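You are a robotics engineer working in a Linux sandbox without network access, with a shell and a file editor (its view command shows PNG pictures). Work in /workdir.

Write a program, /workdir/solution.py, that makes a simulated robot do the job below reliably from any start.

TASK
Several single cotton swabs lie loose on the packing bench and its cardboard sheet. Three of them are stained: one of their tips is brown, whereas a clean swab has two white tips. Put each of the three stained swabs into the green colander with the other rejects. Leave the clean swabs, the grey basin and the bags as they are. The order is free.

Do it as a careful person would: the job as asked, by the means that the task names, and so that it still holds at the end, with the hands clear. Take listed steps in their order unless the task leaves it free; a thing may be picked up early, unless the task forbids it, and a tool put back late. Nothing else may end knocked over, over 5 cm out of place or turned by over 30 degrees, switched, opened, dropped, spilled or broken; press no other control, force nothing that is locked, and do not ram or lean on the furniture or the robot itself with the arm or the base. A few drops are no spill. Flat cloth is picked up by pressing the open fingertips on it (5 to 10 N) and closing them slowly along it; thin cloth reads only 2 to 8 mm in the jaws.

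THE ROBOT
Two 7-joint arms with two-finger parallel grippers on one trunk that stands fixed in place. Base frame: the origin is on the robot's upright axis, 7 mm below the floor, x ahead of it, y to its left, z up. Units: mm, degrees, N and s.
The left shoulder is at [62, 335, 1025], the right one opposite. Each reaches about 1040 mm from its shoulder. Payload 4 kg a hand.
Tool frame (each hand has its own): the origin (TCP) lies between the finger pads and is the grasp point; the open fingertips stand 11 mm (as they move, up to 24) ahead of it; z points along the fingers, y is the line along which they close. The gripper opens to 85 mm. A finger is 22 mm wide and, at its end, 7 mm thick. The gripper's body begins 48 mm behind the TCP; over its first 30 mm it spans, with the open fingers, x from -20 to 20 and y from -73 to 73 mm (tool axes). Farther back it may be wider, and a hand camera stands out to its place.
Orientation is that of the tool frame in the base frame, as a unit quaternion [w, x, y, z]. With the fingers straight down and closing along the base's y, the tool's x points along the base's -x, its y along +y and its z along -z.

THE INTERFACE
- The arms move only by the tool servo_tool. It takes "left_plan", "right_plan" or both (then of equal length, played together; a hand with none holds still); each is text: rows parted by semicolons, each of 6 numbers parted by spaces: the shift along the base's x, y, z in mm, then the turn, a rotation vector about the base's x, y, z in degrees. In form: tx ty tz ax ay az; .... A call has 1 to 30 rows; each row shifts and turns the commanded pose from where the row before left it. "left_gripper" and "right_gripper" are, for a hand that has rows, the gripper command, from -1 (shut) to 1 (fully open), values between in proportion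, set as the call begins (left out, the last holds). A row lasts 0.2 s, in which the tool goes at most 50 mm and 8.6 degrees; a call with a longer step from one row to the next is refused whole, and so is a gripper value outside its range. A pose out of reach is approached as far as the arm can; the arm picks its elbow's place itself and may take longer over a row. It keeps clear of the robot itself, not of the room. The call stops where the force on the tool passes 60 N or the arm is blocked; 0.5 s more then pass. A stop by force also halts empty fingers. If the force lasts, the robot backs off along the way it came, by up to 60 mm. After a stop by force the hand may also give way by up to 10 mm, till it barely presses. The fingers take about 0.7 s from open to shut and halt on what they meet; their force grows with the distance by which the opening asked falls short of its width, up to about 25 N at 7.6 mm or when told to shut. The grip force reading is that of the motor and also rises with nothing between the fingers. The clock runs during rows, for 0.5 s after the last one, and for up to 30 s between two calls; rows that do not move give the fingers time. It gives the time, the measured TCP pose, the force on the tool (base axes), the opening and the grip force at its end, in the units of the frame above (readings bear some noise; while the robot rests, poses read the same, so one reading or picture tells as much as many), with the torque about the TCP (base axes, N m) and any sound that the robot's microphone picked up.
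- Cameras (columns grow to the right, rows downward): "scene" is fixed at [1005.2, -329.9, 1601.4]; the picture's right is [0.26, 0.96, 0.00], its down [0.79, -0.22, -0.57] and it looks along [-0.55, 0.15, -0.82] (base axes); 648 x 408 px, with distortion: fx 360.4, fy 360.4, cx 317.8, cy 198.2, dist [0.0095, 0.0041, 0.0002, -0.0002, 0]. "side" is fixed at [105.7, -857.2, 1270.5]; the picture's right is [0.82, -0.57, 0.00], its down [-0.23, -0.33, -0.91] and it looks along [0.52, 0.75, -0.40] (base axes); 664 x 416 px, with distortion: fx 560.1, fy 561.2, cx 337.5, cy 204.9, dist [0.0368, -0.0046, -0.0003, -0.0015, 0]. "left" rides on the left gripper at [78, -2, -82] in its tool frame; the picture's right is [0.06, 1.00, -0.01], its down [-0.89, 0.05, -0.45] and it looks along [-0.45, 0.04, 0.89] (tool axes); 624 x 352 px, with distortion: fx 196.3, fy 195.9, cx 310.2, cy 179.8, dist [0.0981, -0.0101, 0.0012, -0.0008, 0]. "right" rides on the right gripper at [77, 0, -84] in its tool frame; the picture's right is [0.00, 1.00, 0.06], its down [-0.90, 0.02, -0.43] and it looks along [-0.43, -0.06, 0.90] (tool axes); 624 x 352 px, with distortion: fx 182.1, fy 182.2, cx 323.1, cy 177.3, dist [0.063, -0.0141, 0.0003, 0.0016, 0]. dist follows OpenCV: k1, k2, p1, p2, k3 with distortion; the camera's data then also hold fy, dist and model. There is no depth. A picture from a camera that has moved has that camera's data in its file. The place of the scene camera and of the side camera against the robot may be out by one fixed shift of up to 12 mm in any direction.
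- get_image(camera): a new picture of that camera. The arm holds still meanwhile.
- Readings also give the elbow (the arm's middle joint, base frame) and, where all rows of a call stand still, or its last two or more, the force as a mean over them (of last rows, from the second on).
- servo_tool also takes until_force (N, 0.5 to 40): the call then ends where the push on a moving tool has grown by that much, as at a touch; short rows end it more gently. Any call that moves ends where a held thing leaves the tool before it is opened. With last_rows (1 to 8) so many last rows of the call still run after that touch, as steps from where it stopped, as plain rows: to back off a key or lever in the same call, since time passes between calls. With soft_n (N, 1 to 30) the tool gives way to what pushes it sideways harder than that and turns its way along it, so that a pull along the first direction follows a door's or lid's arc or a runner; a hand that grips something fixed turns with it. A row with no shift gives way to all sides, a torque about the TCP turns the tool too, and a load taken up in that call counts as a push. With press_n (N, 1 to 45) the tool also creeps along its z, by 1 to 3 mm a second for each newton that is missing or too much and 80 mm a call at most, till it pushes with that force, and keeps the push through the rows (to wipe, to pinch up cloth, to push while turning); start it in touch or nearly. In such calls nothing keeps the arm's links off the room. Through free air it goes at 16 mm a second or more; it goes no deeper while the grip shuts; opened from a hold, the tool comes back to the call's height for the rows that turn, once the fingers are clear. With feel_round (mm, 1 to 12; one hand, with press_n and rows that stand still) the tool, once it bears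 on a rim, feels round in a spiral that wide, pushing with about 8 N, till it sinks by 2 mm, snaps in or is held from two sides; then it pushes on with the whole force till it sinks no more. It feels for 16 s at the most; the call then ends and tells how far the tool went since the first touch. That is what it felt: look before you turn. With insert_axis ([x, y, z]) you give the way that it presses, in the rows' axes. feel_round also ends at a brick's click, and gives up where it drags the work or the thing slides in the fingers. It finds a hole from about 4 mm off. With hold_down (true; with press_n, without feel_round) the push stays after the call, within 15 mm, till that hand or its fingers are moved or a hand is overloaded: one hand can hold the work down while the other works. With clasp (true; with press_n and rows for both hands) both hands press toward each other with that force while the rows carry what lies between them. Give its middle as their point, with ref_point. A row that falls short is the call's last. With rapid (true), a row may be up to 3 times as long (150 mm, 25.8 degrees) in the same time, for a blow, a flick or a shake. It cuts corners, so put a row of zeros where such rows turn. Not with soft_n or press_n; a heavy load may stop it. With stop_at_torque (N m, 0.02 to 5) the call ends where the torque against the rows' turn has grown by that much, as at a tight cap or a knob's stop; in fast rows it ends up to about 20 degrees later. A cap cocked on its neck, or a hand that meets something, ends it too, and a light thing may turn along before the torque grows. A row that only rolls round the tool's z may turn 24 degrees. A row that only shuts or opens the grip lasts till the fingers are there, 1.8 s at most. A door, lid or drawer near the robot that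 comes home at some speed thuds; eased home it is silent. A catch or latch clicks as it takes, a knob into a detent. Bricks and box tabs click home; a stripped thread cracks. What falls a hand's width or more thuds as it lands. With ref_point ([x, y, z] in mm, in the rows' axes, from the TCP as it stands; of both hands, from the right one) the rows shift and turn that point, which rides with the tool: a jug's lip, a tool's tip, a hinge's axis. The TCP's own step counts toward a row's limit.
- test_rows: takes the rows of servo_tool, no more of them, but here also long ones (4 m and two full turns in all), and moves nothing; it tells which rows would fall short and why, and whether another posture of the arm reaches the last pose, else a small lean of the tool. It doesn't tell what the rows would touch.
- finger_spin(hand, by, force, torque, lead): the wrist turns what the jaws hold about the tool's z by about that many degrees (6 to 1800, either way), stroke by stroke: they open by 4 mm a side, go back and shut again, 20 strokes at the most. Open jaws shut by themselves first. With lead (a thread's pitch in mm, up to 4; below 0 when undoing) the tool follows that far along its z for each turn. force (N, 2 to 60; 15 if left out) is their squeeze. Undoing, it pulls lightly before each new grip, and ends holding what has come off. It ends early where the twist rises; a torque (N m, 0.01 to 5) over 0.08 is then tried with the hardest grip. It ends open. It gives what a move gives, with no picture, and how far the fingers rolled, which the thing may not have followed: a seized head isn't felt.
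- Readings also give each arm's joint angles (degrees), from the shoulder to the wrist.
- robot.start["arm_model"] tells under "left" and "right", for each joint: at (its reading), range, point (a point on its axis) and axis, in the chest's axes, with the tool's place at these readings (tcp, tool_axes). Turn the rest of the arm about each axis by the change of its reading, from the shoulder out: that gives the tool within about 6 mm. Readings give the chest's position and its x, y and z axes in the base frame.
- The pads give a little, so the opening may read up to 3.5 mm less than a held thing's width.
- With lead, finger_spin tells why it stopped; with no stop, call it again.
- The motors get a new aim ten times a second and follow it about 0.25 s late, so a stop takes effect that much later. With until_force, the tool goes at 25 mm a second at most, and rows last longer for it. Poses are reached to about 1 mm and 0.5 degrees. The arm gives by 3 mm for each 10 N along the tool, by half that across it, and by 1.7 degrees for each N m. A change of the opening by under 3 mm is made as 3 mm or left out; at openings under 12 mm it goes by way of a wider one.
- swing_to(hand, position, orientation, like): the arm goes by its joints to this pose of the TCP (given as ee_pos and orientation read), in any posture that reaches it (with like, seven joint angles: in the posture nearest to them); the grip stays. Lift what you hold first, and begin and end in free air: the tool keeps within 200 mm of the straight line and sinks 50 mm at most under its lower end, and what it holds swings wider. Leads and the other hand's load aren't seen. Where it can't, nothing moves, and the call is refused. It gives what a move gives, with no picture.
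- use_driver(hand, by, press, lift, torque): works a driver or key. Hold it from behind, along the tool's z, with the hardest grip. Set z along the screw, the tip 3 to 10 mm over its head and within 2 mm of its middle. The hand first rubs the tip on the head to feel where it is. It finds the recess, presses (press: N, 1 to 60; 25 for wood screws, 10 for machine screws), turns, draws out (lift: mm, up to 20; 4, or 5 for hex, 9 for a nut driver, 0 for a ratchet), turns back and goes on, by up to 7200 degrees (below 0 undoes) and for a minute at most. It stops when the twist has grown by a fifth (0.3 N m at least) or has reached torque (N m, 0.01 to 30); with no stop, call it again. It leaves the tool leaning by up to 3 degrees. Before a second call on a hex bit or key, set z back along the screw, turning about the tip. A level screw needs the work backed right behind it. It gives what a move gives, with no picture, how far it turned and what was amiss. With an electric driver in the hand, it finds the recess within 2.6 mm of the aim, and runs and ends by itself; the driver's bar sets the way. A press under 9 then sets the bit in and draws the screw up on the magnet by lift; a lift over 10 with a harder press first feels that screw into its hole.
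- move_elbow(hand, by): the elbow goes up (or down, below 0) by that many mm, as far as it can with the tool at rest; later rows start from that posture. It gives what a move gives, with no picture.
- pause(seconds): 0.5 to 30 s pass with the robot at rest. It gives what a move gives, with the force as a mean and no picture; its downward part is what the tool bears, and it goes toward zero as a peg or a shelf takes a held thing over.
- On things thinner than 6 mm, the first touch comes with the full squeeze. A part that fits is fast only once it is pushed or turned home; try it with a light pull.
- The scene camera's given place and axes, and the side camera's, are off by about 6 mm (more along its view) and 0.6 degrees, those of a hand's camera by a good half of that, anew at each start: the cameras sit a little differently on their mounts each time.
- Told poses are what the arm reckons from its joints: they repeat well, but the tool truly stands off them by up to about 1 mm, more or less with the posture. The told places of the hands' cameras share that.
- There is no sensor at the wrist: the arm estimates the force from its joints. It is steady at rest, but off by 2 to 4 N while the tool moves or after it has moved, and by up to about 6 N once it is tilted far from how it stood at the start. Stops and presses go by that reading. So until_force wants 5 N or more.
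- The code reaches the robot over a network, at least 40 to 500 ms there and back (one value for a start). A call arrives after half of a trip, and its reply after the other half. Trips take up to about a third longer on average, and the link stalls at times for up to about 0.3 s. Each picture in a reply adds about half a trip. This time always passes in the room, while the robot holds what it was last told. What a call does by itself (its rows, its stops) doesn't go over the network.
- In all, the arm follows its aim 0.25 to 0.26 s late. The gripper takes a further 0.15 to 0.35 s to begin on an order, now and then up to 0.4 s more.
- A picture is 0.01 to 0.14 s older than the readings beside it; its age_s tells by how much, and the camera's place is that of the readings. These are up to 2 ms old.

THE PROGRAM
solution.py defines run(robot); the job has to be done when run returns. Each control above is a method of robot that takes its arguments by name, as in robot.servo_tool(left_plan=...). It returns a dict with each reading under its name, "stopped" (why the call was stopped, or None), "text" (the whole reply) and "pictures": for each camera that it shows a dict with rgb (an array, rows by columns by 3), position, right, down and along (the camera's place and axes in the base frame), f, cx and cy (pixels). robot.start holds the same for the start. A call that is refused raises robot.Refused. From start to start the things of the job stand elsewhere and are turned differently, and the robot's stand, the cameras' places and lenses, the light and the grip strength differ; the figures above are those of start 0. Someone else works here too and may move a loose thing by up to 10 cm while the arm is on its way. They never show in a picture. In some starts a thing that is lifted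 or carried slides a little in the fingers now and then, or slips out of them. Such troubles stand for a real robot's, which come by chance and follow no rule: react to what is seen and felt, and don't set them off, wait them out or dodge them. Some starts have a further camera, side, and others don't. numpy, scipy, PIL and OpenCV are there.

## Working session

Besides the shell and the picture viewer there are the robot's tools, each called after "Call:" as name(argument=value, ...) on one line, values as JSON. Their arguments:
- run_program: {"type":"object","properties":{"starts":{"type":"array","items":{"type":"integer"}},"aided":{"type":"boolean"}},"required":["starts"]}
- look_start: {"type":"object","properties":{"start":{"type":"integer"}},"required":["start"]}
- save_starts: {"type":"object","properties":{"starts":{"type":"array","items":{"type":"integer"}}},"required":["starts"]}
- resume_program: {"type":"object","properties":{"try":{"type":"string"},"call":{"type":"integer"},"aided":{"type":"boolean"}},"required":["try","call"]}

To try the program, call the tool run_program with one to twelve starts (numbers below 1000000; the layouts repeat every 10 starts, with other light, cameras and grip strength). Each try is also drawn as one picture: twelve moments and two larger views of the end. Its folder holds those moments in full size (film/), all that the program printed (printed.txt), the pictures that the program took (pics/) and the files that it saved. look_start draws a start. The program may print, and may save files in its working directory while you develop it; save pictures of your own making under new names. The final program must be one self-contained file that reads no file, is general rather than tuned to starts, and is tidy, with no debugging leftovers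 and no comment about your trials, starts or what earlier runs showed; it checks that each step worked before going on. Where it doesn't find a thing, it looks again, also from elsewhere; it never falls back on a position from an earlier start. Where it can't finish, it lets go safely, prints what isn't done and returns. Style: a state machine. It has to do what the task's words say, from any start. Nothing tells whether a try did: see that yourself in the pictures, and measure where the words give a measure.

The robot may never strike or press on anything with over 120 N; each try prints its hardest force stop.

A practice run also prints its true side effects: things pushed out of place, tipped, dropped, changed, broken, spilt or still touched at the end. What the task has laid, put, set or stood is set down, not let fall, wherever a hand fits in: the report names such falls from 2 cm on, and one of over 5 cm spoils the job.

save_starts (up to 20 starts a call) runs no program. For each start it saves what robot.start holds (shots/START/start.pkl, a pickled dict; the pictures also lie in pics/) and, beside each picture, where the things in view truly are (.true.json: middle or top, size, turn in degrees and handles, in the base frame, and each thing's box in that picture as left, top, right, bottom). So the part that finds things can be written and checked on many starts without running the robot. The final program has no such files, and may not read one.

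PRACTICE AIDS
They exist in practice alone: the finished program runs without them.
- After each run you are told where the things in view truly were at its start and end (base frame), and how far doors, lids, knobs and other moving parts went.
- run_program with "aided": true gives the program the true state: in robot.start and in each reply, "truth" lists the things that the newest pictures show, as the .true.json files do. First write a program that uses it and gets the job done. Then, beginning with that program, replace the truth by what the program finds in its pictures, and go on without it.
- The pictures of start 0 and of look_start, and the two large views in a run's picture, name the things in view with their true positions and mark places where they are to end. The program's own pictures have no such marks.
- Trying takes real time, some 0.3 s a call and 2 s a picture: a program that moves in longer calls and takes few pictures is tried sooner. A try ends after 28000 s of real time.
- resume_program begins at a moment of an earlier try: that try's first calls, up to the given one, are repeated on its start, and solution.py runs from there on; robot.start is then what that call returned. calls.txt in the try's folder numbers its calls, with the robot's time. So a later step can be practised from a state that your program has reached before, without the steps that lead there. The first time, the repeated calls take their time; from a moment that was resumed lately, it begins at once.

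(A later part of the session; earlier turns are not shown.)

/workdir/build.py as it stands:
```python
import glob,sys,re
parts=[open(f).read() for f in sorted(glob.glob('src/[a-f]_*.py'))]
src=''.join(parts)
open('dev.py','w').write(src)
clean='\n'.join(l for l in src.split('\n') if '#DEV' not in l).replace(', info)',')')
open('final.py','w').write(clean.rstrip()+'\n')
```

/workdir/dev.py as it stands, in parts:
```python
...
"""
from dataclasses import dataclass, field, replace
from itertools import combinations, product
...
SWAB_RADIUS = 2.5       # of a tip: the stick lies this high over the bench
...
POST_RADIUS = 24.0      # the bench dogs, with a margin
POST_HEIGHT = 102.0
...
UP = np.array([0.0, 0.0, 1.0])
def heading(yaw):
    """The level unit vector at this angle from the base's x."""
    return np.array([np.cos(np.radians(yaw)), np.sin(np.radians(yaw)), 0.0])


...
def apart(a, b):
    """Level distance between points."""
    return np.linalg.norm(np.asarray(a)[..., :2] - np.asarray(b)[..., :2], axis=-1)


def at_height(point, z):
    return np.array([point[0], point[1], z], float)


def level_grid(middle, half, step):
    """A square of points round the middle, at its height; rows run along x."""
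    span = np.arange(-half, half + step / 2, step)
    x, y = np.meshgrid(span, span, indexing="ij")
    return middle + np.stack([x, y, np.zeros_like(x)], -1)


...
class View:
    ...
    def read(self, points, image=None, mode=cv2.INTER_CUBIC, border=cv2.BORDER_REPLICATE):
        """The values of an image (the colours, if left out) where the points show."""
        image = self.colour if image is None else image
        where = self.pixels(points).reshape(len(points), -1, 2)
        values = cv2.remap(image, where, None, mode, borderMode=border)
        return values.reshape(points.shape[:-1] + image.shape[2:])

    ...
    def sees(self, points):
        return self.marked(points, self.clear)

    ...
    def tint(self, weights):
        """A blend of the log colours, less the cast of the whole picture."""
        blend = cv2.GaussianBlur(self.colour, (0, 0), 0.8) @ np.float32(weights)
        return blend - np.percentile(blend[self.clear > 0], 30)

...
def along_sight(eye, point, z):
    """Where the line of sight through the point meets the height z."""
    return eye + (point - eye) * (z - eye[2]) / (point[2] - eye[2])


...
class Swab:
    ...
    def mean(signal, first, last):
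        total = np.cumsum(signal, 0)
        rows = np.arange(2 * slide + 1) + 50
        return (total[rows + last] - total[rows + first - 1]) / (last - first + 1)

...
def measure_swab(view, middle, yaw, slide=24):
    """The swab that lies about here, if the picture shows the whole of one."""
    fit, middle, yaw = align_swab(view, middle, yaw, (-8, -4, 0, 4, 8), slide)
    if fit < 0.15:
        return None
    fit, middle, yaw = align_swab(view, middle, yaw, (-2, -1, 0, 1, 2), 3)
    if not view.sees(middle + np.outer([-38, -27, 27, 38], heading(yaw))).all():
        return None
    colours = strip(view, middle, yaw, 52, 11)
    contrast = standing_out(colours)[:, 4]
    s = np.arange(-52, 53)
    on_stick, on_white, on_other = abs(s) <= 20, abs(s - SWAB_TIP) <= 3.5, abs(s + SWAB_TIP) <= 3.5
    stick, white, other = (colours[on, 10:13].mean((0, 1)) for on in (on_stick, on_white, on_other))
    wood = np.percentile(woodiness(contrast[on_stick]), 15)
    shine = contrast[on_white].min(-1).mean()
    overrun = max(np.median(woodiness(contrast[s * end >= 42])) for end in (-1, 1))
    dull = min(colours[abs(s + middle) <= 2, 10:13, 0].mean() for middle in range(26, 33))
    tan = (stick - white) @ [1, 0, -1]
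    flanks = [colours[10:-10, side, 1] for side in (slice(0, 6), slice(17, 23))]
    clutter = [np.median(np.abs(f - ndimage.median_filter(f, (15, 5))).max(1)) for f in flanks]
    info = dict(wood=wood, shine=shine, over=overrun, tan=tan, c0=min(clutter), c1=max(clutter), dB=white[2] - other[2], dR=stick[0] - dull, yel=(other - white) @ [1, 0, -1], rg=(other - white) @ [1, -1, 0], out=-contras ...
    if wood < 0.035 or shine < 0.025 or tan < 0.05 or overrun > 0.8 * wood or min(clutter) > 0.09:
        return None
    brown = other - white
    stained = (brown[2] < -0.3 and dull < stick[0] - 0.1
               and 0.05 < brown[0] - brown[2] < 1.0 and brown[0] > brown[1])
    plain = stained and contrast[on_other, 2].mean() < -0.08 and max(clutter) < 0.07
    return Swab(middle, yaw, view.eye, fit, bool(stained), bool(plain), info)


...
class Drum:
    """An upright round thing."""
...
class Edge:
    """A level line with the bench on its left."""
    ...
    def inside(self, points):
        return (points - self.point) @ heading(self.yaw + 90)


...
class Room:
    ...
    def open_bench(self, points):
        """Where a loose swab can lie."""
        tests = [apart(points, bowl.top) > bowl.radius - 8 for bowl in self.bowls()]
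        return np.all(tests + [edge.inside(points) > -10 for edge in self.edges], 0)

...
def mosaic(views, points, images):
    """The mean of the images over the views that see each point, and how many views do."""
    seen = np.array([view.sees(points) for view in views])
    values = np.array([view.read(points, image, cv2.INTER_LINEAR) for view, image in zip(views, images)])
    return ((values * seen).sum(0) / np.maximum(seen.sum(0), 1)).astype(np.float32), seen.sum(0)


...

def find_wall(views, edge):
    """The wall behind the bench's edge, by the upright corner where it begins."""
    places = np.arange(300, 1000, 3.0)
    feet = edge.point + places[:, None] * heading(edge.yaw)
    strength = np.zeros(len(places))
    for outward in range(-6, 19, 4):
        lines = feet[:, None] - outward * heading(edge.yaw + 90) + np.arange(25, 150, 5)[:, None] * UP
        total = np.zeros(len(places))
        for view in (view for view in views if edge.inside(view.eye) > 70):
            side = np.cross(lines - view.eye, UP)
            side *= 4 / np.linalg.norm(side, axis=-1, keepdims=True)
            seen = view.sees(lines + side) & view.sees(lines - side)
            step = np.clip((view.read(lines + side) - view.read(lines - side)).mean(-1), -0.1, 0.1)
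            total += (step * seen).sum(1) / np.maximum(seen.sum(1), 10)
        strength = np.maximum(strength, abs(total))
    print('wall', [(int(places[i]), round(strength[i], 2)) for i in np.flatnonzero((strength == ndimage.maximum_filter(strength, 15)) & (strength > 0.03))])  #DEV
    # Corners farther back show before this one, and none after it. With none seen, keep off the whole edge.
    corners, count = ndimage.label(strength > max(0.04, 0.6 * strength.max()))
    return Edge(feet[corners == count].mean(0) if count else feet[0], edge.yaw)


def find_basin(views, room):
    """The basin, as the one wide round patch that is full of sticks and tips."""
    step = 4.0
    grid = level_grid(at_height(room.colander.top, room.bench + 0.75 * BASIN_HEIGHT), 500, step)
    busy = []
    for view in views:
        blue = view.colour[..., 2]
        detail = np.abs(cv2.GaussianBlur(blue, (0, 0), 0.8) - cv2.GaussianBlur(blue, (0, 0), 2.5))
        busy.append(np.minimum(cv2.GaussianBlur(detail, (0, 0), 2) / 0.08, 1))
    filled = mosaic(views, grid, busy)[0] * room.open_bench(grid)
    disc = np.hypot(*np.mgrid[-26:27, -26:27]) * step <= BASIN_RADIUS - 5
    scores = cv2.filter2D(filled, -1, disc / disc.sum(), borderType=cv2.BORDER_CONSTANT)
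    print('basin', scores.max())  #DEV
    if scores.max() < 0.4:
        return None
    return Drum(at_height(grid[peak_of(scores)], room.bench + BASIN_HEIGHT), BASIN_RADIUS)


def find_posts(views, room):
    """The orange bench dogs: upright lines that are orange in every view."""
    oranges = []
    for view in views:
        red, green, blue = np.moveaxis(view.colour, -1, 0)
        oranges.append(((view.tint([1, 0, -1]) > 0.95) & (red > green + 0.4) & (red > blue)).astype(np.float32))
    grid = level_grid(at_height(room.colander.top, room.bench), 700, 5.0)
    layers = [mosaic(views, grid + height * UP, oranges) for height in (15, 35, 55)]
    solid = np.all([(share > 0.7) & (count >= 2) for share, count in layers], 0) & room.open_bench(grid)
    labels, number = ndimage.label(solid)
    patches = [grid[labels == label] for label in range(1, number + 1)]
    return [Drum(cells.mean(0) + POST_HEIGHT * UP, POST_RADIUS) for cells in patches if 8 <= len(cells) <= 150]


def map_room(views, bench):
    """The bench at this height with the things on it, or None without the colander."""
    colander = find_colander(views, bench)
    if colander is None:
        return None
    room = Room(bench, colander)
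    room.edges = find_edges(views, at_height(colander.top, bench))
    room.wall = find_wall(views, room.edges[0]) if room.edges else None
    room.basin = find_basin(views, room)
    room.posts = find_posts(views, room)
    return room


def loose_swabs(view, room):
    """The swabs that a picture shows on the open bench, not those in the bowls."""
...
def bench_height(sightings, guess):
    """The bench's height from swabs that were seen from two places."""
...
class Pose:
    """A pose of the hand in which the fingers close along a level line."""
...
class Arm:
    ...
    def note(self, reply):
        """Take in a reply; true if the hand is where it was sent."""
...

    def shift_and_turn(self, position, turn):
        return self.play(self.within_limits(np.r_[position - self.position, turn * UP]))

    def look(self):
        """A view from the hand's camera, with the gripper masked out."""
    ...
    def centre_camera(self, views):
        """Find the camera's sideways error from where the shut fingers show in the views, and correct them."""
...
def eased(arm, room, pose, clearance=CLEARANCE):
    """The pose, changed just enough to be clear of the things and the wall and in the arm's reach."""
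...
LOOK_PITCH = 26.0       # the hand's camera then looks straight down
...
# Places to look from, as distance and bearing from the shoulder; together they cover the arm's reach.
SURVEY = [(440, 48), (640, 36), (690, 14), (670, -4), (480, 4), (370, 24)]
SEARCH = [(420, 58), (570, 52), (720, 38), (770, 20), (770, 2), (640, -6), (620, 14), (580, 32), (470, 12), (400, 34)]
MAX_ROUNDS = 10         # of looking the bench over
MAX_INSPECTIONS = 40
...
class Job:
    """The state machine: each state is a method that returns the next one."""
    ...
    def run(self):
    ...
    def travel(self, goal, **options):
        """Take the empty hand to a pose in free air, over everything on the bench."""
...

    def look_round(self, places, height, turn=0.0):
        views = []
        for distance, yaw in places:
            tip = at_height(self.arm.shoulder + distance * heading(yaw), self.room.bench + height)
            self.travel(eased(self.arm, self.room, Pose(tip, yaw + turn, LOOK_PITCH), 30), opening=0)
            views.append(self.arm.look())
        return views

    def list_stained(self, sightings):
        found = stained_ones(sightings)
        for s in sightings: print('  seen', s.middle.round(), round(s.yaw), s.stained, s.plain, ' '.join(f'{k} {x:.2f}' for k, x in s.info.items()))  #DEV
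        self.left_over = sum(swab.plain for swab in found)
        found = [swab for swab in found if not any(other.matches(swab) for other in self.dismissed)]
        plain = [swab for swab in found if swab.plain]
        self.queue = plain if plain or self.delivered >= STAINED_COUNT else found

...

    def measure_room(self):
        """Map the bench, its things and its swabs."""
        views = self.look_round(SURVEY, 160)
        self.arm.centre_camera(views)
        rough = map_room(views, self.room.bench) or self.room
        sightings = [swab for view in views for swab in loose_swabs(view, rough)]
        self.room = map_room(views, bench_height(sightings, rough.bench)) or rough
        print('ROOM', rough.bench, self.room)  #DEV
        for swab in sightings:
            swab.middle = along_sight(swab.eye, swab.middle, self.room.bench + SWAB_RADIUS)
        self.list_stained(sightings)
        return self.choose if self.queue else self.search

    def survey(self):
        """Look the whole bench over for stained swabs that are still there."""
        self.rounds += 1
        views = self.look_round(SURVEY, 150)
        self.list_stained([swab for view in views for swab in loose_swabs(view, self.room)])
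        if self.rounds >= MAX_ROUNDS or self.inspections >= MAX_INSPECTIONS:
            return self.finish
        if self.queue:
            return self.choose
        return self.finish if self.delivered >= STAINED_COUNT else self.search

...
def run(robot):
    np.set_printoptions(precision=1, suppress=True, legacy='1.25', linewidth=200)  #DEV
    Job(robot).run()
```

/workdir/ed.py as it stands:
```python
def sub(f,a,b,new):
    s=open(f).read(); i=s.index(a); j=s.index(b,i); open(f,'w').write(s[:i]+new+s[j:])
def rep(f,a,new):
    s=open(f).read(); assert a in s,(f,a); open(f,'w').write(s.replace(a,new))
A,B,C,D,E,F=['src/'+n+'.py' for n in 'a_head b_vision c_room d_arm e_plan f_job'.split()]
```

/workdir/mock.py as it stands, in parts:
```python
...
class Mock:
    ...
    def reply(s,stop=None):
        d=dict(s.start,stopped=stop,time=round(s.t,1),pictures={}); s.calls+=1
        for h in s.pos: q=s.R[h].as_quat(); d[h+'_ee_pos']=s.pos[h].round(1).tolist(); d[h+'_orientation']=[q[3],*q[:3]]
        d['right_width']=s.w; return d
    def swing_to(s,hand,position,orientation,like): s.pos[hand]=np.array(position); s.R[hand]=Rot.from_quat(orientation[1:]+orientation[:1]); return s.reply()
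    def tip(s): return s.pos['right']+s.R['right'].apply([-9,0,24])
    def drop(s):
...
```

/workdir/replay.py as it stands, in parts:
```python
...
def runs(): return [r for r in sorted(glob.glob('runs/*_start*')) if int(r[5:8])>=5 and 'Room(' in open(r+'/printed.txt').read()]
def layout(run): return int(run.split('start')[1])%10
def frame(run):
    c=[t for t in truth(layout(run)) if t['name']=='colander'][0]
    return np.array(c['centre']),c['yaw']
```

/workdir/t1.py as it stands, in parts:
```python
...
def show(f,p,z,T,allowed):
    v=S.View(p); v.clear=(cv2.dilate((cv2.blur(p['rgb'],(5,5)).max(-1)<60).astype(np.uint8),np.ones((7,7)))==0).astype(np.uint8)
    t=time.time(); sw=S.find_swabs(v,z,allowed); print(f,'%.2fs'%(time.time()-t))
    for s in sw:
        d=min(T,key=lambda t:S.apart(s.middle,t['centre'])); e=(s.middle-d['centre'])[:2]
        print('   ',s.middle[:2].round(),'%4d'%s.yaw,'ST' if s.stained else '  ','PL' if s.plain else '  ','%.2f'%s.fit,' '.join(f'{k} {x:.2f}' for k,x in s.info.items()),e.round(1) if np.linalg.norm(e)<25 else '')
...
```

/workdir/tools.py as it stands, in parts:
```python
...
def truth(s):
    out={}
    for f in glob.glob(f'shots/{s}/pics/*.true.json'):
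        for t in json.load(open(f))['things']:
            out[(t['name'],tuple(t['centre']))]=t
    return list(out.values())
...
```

View /tmp/m.png

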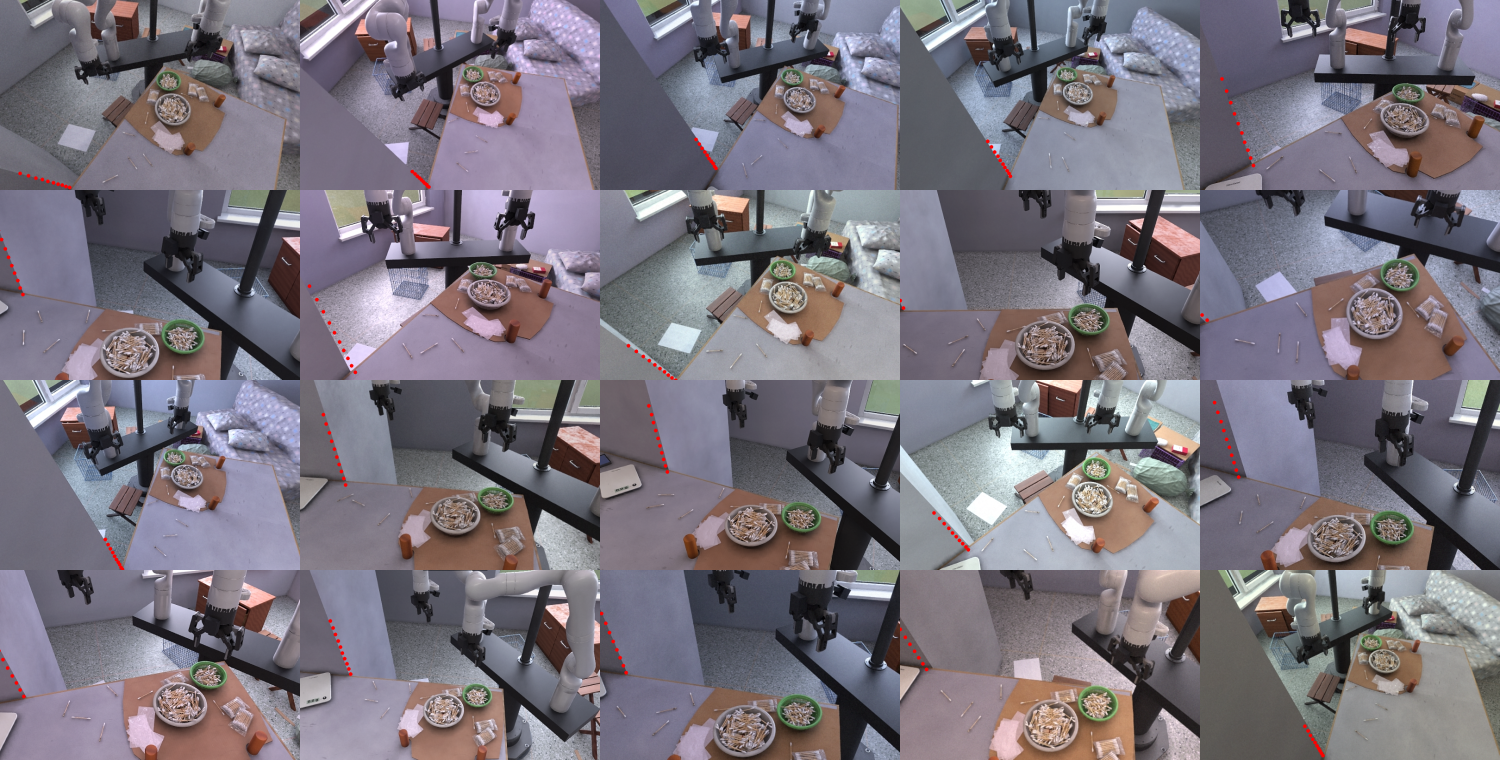

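```bash
cd /workdir && python3 - <<'EOF'
from ed import *
sub(C,'def find_wall','def find_basin','''def find_wall(views, edge):
    """The wall behind the bench's edge, by an upright corner that all the views show."""
    along, outward = np.mgrid[300:1000:3.0, -8:25:3.0]
    feet = edge.point + np.outer(along, heading(edge.yaw)) - np.outer(outward, heading(edge.yaw + 90))
    lines = feet[:, None] + np.arange(20, 160, 5) [:, None] * UP
    steps = []
    for view in views:
        side = np.cross(lines - view.eye, UP)
        side *= 5 / np.linalg.norm(side, axis=-1, keepdims=True)
        seen = (view.sees(lines + side) & view.sees(lines - side))[..., None]
        step = np.tanh((view.read(lines + side) - view.read(lines - side)) / 0.15)
        steps.append((step * seen).sum(1) / np.maximum(seen.sum(1), 12))
    strength = np.maximum(np.min(steps, 0), -np.max(steps, 0)).max(-1)
    print('wall', strength.max(), along.flat[strength.argmax()], outward.flat[strength.argmax()], strength[abs(along.ravel() - along.flat[strength.argmax()]) > 40].max())  #DEV
    start = along.flat[strength.argmax()] if strength.max() > 0.15 else along.min()
    return Edge(edge.point + start * heading(edge.yaw), edge.yaw)


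'''.replace('5) [:','5)[:'))
sub(C,'def find_posts','def map_room','''def find_posts(views, room):
    """The orange bench dogs: upright lines of a warmer colour than the cardboard in every view."""
    warmths = [view.tint([1, 0, -1]) for view in views]
    cardboard = max(np.percentile(warmth[view.clear > 0], 90) for view, warmth in zip(views, warmths))
    oranges = [np.float32(warmth > cardboard + 0.2) for warmth in warmths]
    grid = level_grid(at_height(room.colander.top, room.bench), 700, 5.0)
    solid = np.all([mosaic(views, grid + height * UP, oranges)[0] > 0.7 for height in (15, 40, 65)], 0)
    labels, number = ndimage.label(solid & room.open_bench(grid))
    patches = [grid[labels == label] for label in range(1, number + 1)]
    print('posts', cardboard, [len(c) for c in patches])  #DEV
    return [Drum(cells.mean(0) + POST_HEIGHT * UP, POST_RADIUS) for cells in patches if 12 <= len(cells) <= 200]


''')
rep(C,'    room.wall = find_wall(views, room.edges[0]) if room.edges else None\n','')
rep(B,"out=-contrast[on_other, 2].mean())","out=np.abs(contrast[on_other].mean(0)).max())")
rep(B,"plain = stained and contrast[on_other, 2].mean() < -0.08 and max(clutter) < 0.07","plain = stained and shine > 0.1 and np.abs(contrast[on_other].mean(0)).max() > 0.08 and max(clutter) < 0.07")
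rep(F,"SURVEY = [(440, 48), (640, 36), (690, 14), (670, -4), (480, 4), (370, 24)]","SURVEY = [(480, 4), (370, 24), (440, 48), (640, 36), (690, 14), (670, -4)]")
sub(F,'    def look_round','    def list_stained','''    def look_from(self, spot, height, yaw, pitch=LOOK_PITCH):
        pose = Pose(at_height(spot, self.room.bench + height), yaw, pitch)
        self.travel(eased(self.arm, self.room, pose, 30), opening=0)
        return self.arm.look()

    def look_round(self, places, height, turn=0.0):
        return [self.look_from(self.arm.shoulder + distance * heading(yaw), height, yaw + turn)
                for distance, yaw in places]

''')
sub(F,'    def measure_room','    def survey','''    def measure_room(self):
        """Map the bench, its things and its swabs, keeping away from where the wall may be."""
        views = self.look_round(SURVEY[:-1], 160)
        self.arm.centre_camera(views)
        self.room = rough = map_room(views, self.room.bench) or self.room
        wall_views = [self.look_from(edge.point + along * heading(edge.yaw) + inside * heading(edge.yaw + 90),
                                     200, edge.yaw + 20, LOOK_PITCH + 14)
                      for edge in rough.edges[:1] for along, inside in WALL_LOOKS]
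        sightings = [swab for view in views + wall_views for swab in loose_swabs(view, rough)]
        self.room = map_room(views + wall_views, bench_height(sightings, rough.bench)) or rough
        if wall_views:
            self.room.wall = find_wall(wall_views, (self.room.edges or rough.edges)[0])
        print('ROOM', rough.bench, self.room)  #DEV
        for swab in sightings:
            swab.middle = along_sight(swab.eye, swab.middle, self.room.bench + SWAB_RADIUS)
        self.list_stained(sightings)
        return self.choose

''')
rep(F,"MAX_ROUNDS = 10 ","# Places to look for the wall from: along the bench's right edge from the colander, and in from that edge.\nWALL_LOOKS = [(540, 250), (470, 150)]\nMAX_ROUNDS = 10 ")
EOF
python3 build.py; cat > t3.py <<'EOF'
from replay import *
import sys
rows={'S':[],'o':[]}
for r in runs():
    if int(r[5:8])<int(sys.argv[1]): continue
    V,b=views(r); o,a=frame(r); M=[v for v in V if v.state=='measure_room']
    room=S.map_room(M,b); print(r,[(round((p.top-o)@S.heading(a)),round((p.top-o)@S.heading(a+90))) for p in room.posts])
    T=[t['centre'] for t in truth(layout(r)) if t['name']=='stained swab']
    for v in V:
        if v.state in('measure_room','inspect','survey'):
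            for s in S.loose_swabs(v,room):
                k='S' if S.apart(T,s.middle).min()<15 else 'o'; rows[k].append(list(s.info.values()))
                if (k=='S')!=s.stained or (k=='S')!=s.plain: print('  ',k,v.file[-13:],s.middle.round(),s.stained,s.plain,' '.join(f'{k} {x:.2f}' for k,x in s.info.items()))
np.set_printoptions(precision=2); print(list(s.info))
for k in rows: print(k,len(rows[k])); print(np.percentile(rows[k],[0,5,50,95,100],axis=0))
EOF
python3 t3.py 5 | grep -v '^edge\|^basin'; OMP_NUM_THREADS=1 timeout 400 python3 mock.py 0 8 ''
```

```text
posts 0.51175475 [69, 41]
runs/005_start42 [(-33, 325), (315, 282)]
posts 0.5223534 [79, 43]
runs/005_start43 [(-30, 325), (316, 280)]
   S 009_right.png [ 624. -306.  721.] True False wood 0.15 shine 0.24 over 0.00 tan 0.17 c0 0.02 c1 0.03 dB 0.45 dR 0.28 yel 0.15 rg 0.06 out 0.07
posts 0.49629724 [71, 45]
runs/005_start44 [(-32, 323), (314, 278)]
posts 0.49827576 [80, 45]
runs/005_start48 [(-34, 319), (311, 278)]
   o 021_right.png [ 450. -155.  725.] True True wood 0.09 shine 0.12 over 0.00 tan 0.10 c0 0.03 c1 0.07 dB 0.32 dR 0.10 yel 0.14 rg 0.09 out 0.22
['wood', 'shine', 'over', 'tan', 'c0', 'c1', 'dB', 'dR', 'yel', 'rg', 'out']
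S 65
[[ 0.04  0.13 -0.    0.08  0.01  0.01  0.45  0.25  0.06  0.04  0.07]
 [ 0.09  0.2   0.    0.09  0.01  0.01  0.46  0.29  0.1   0.06  0.12]
 [ 0.16  0.32  0.    0.15  0.02  0.02  0.61  0.4   0.19  0.1   0.24]
 [ 0.28  0.48  0.01  0.24  0.02  0.04  0.83  0.53  0.32  0.21  0.41]
 [ 0.37  0.53  0.07  0.28  0.03  0.04  0.89  0.57  0.38  0.22  0.52]]
o 131
[[ 0.04  0.03  0.    0.05  0.01  0.01 -0.32 -0.23 -0.08 -0.05  0.02]
 [ 0.05  0.04  0.    0.09  0.01  0.02 -0.04 -0.18 -0.03 -0.02  0.08]
 [ 0.16  0.39  0.    0.21  0.02  0.03  0.04 -0.08  0.01  0.01  0.45]
 [ 0.33  0.59  0.01  0.34  0.07  0.18  0.25  0.1   0.13  0.07  0.89]
 [ 0.39  0.65  0.15  0.41  0.09  0.34  0.66  0.48  0.38  0.2   0.95]]
0  done 3 [] gap [ 31. 150.] t 137 83 Done: th ['(0, 22, 0)) 31.5269', '(0, 22, 0)) inf', '(45, 47, 0)) inf', '(45, 47, 0)) inf']
1  done 3 [] gap [36. 59.] t 126 76 Done: th ['(0, 22, 0)) 17.8127', '(0, 22, 0)) inf', '(0, 22, 0)) inf']
2  done 3 [] gap [36. 67.] t 125 75 Done: th ['(0, 22, 0)) 9.77255', '(0, 22, 0)) 21.8648', '(0, 22, 0)) inf']
3  done 3 [] gap [35. 88.] t 124 75 Done: th ['(0, 22, -7)) 6.8287', '(0, 22, 0)) inf', '(0, 22, 0)) 35.3177']
4  done 3 [] gap [ 37. 139.] t 125 75 Done: th ['(0, 22, 0)) 41.0139', '(0, 22, 0)) inf', '(0, 22, 0)) inf']
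5  done 3 [] gap [ 34. 140.] t 123 75 Done: th ['(0, 22, 0)) 37.7127', '(0, 22, 0)) inf', '(0, 22, 0)) 31.6365']
6  done 3 [] gap [37. 79.] t 125 76 Done: th ['(0, 22, 0)) 20.4317', '(0, 22, 0)) inf', '(0, 32, 0)) inf']
7  done 3 [] gap [ 35. 121.] t 122 75 Done: th ['(0, 22, 0)) 20.8817', '(0, 22, 0)) inf', '(0, 22, 0)) inf']
```

```bash
cd /workdir && python3 - <<'EOF'
from ed import *
rep(B,"brown[2] < -0.3 and dull < stick[0] - 0.1\n","brown[2] < -0.32 and dull < stick[0] - 0.13\n")
rep(B,"0.05 < brown[0] - brown[2] < 1.0","0.04 < brown[0] - brown[2] < 1.0")
rep(B,"or tan < 0.05 or","or tan < 0.04 or")
rep(C,"edge.inside(points) > -10","edge.inside(points) > 5")
rep(D,"    def shift_and_turn",'''    def raise_elbow(self):
        """Undo the sideways creep of the elbow that long tours bring."""
        with suppress(self.robot.Refused):
            self.note(self.robot.move_elbow(hand=self.side, by=100))

    def shift_and_turn''')
rep(A,"from dataclasses","from contextlib import suppress\nfrom dataclasses")
rep(F,"        self.rounds += 1\n","        self.rounds += 1\n        self.arm.raise_elbow()\n")
rep('mock.py',"    def tip(s)","    def move_elbow(s,hand,by): return s.reply()\n    def tip(s)")
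rep(F,"        for s in sightings: print(","        for s in [s for s in sightings if s.stained]: print(")
rep(F,"    Job(robot).run()","    Job(robot).run()\n    print(' ' * 2200)  #DEV\n")
EOF
python3 build.py; OMP_NUM_THREADS=1 timeout 550 python3 mock.py 10 22 'mcs'; cp dev.py solution.py
```

```text
10 mcs done 3 [] gap [35. 76.] t 164 105 Done: th ['(0, 22, 0)) inf', '(0, 22, 0)) 43.7585', '(0, 22, 0)) 18.1765', '(0, 22, 0)) inf']
11 mcs done 3 ['height 75'] gap [ 37. 139.] t 143 92 Done: th ['(0, 22, -7)) 6.3538', '(0, 22, 0)) inf', '(0, 22, 0)) 45.7170']
12 mcs done 3 [] gap [36. 37.] t 161 104 Done: th ['(0, 22, -13)) 4.811', '(0, 22, -13)) 8.039', '(0, 22, 0)) inf', '(0, 22, 0)) inf']
13 mcs done 3 ['height 83'] gap [ 36. 153.] t 152 93 Done: th ['(0, 22, 0)) 5.35894', '(0, 22, 0)) inf', '(0, 22, 0)) 22.4126']
14 mcs done 3 [] gap [37. 71.] t 146 91 Done: th ['(0, 22, 0)) inf', '(0, 22, 0)) inf', '(0, 22, 0)) inf', '(0, 22, 0)) inf']
15 mcs done 3 ['height 69'] gap [37. 83.] t 163 106 Done: th ['(0, 22, 0)) 24.8707', '(0, 22, 0)) inf', '(0, 22, 0)) inf', '(0, 22, 13)) -1.113', '(0, 22, 13)) -1.113']
16 mcs done 3 ['height 67'] gap [ 35. 125.] t 148 93 Done: th ['(0, 22, 0)) inf', '(0, 22, 0)) inf', '(0, 22, 0)) 18.5965']
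17 mcs done 3 [] gap [ 33. 129.] t 158 102 Done: th ['(0, 22, 0)) inf', '(0, 22, 0)) inf', '(0, 22, 0)) inf', '(0, 22, 0)) 25.9414']
18 mcs done 3 [] gap [ 35. 117.] t 163 105 Done: th ['(0, 22, 0)) inf', '(0, 22, -7)) 5.5143', '(0, 22, 0)) 17.9548', '(0, 22, 0)) inf']
19 mcs done 3 [] gap [37. 78.] t 148 97 Done: th ['(0, 22, 0)) 13.4903', '(0, 22, 0)) 13.6126', '(0, 22, 0)) 13.6126', '(0, 22, 0)) inf', '(0, 22, 0)) inf']
20 mcs done 3 [] gap [ 33. 110.] t 214 145 Done: th ['(0, 22, 0)) 37.4115', '(0, 22, 0)) inf', '(0, 22, 0)) 29.9282', '(0, 22, 0)) 6.76690', '(0, 22, 0)) 7.51758']
21 mcs done 3 [] gap [ 36. 166.] t 157 102 Done: th ['(0, 22, 0)) inf', '(0, 22, 0)) inf', '(0, 22, 0)) inf', '(0, 22, 0)) 38.0038']
```

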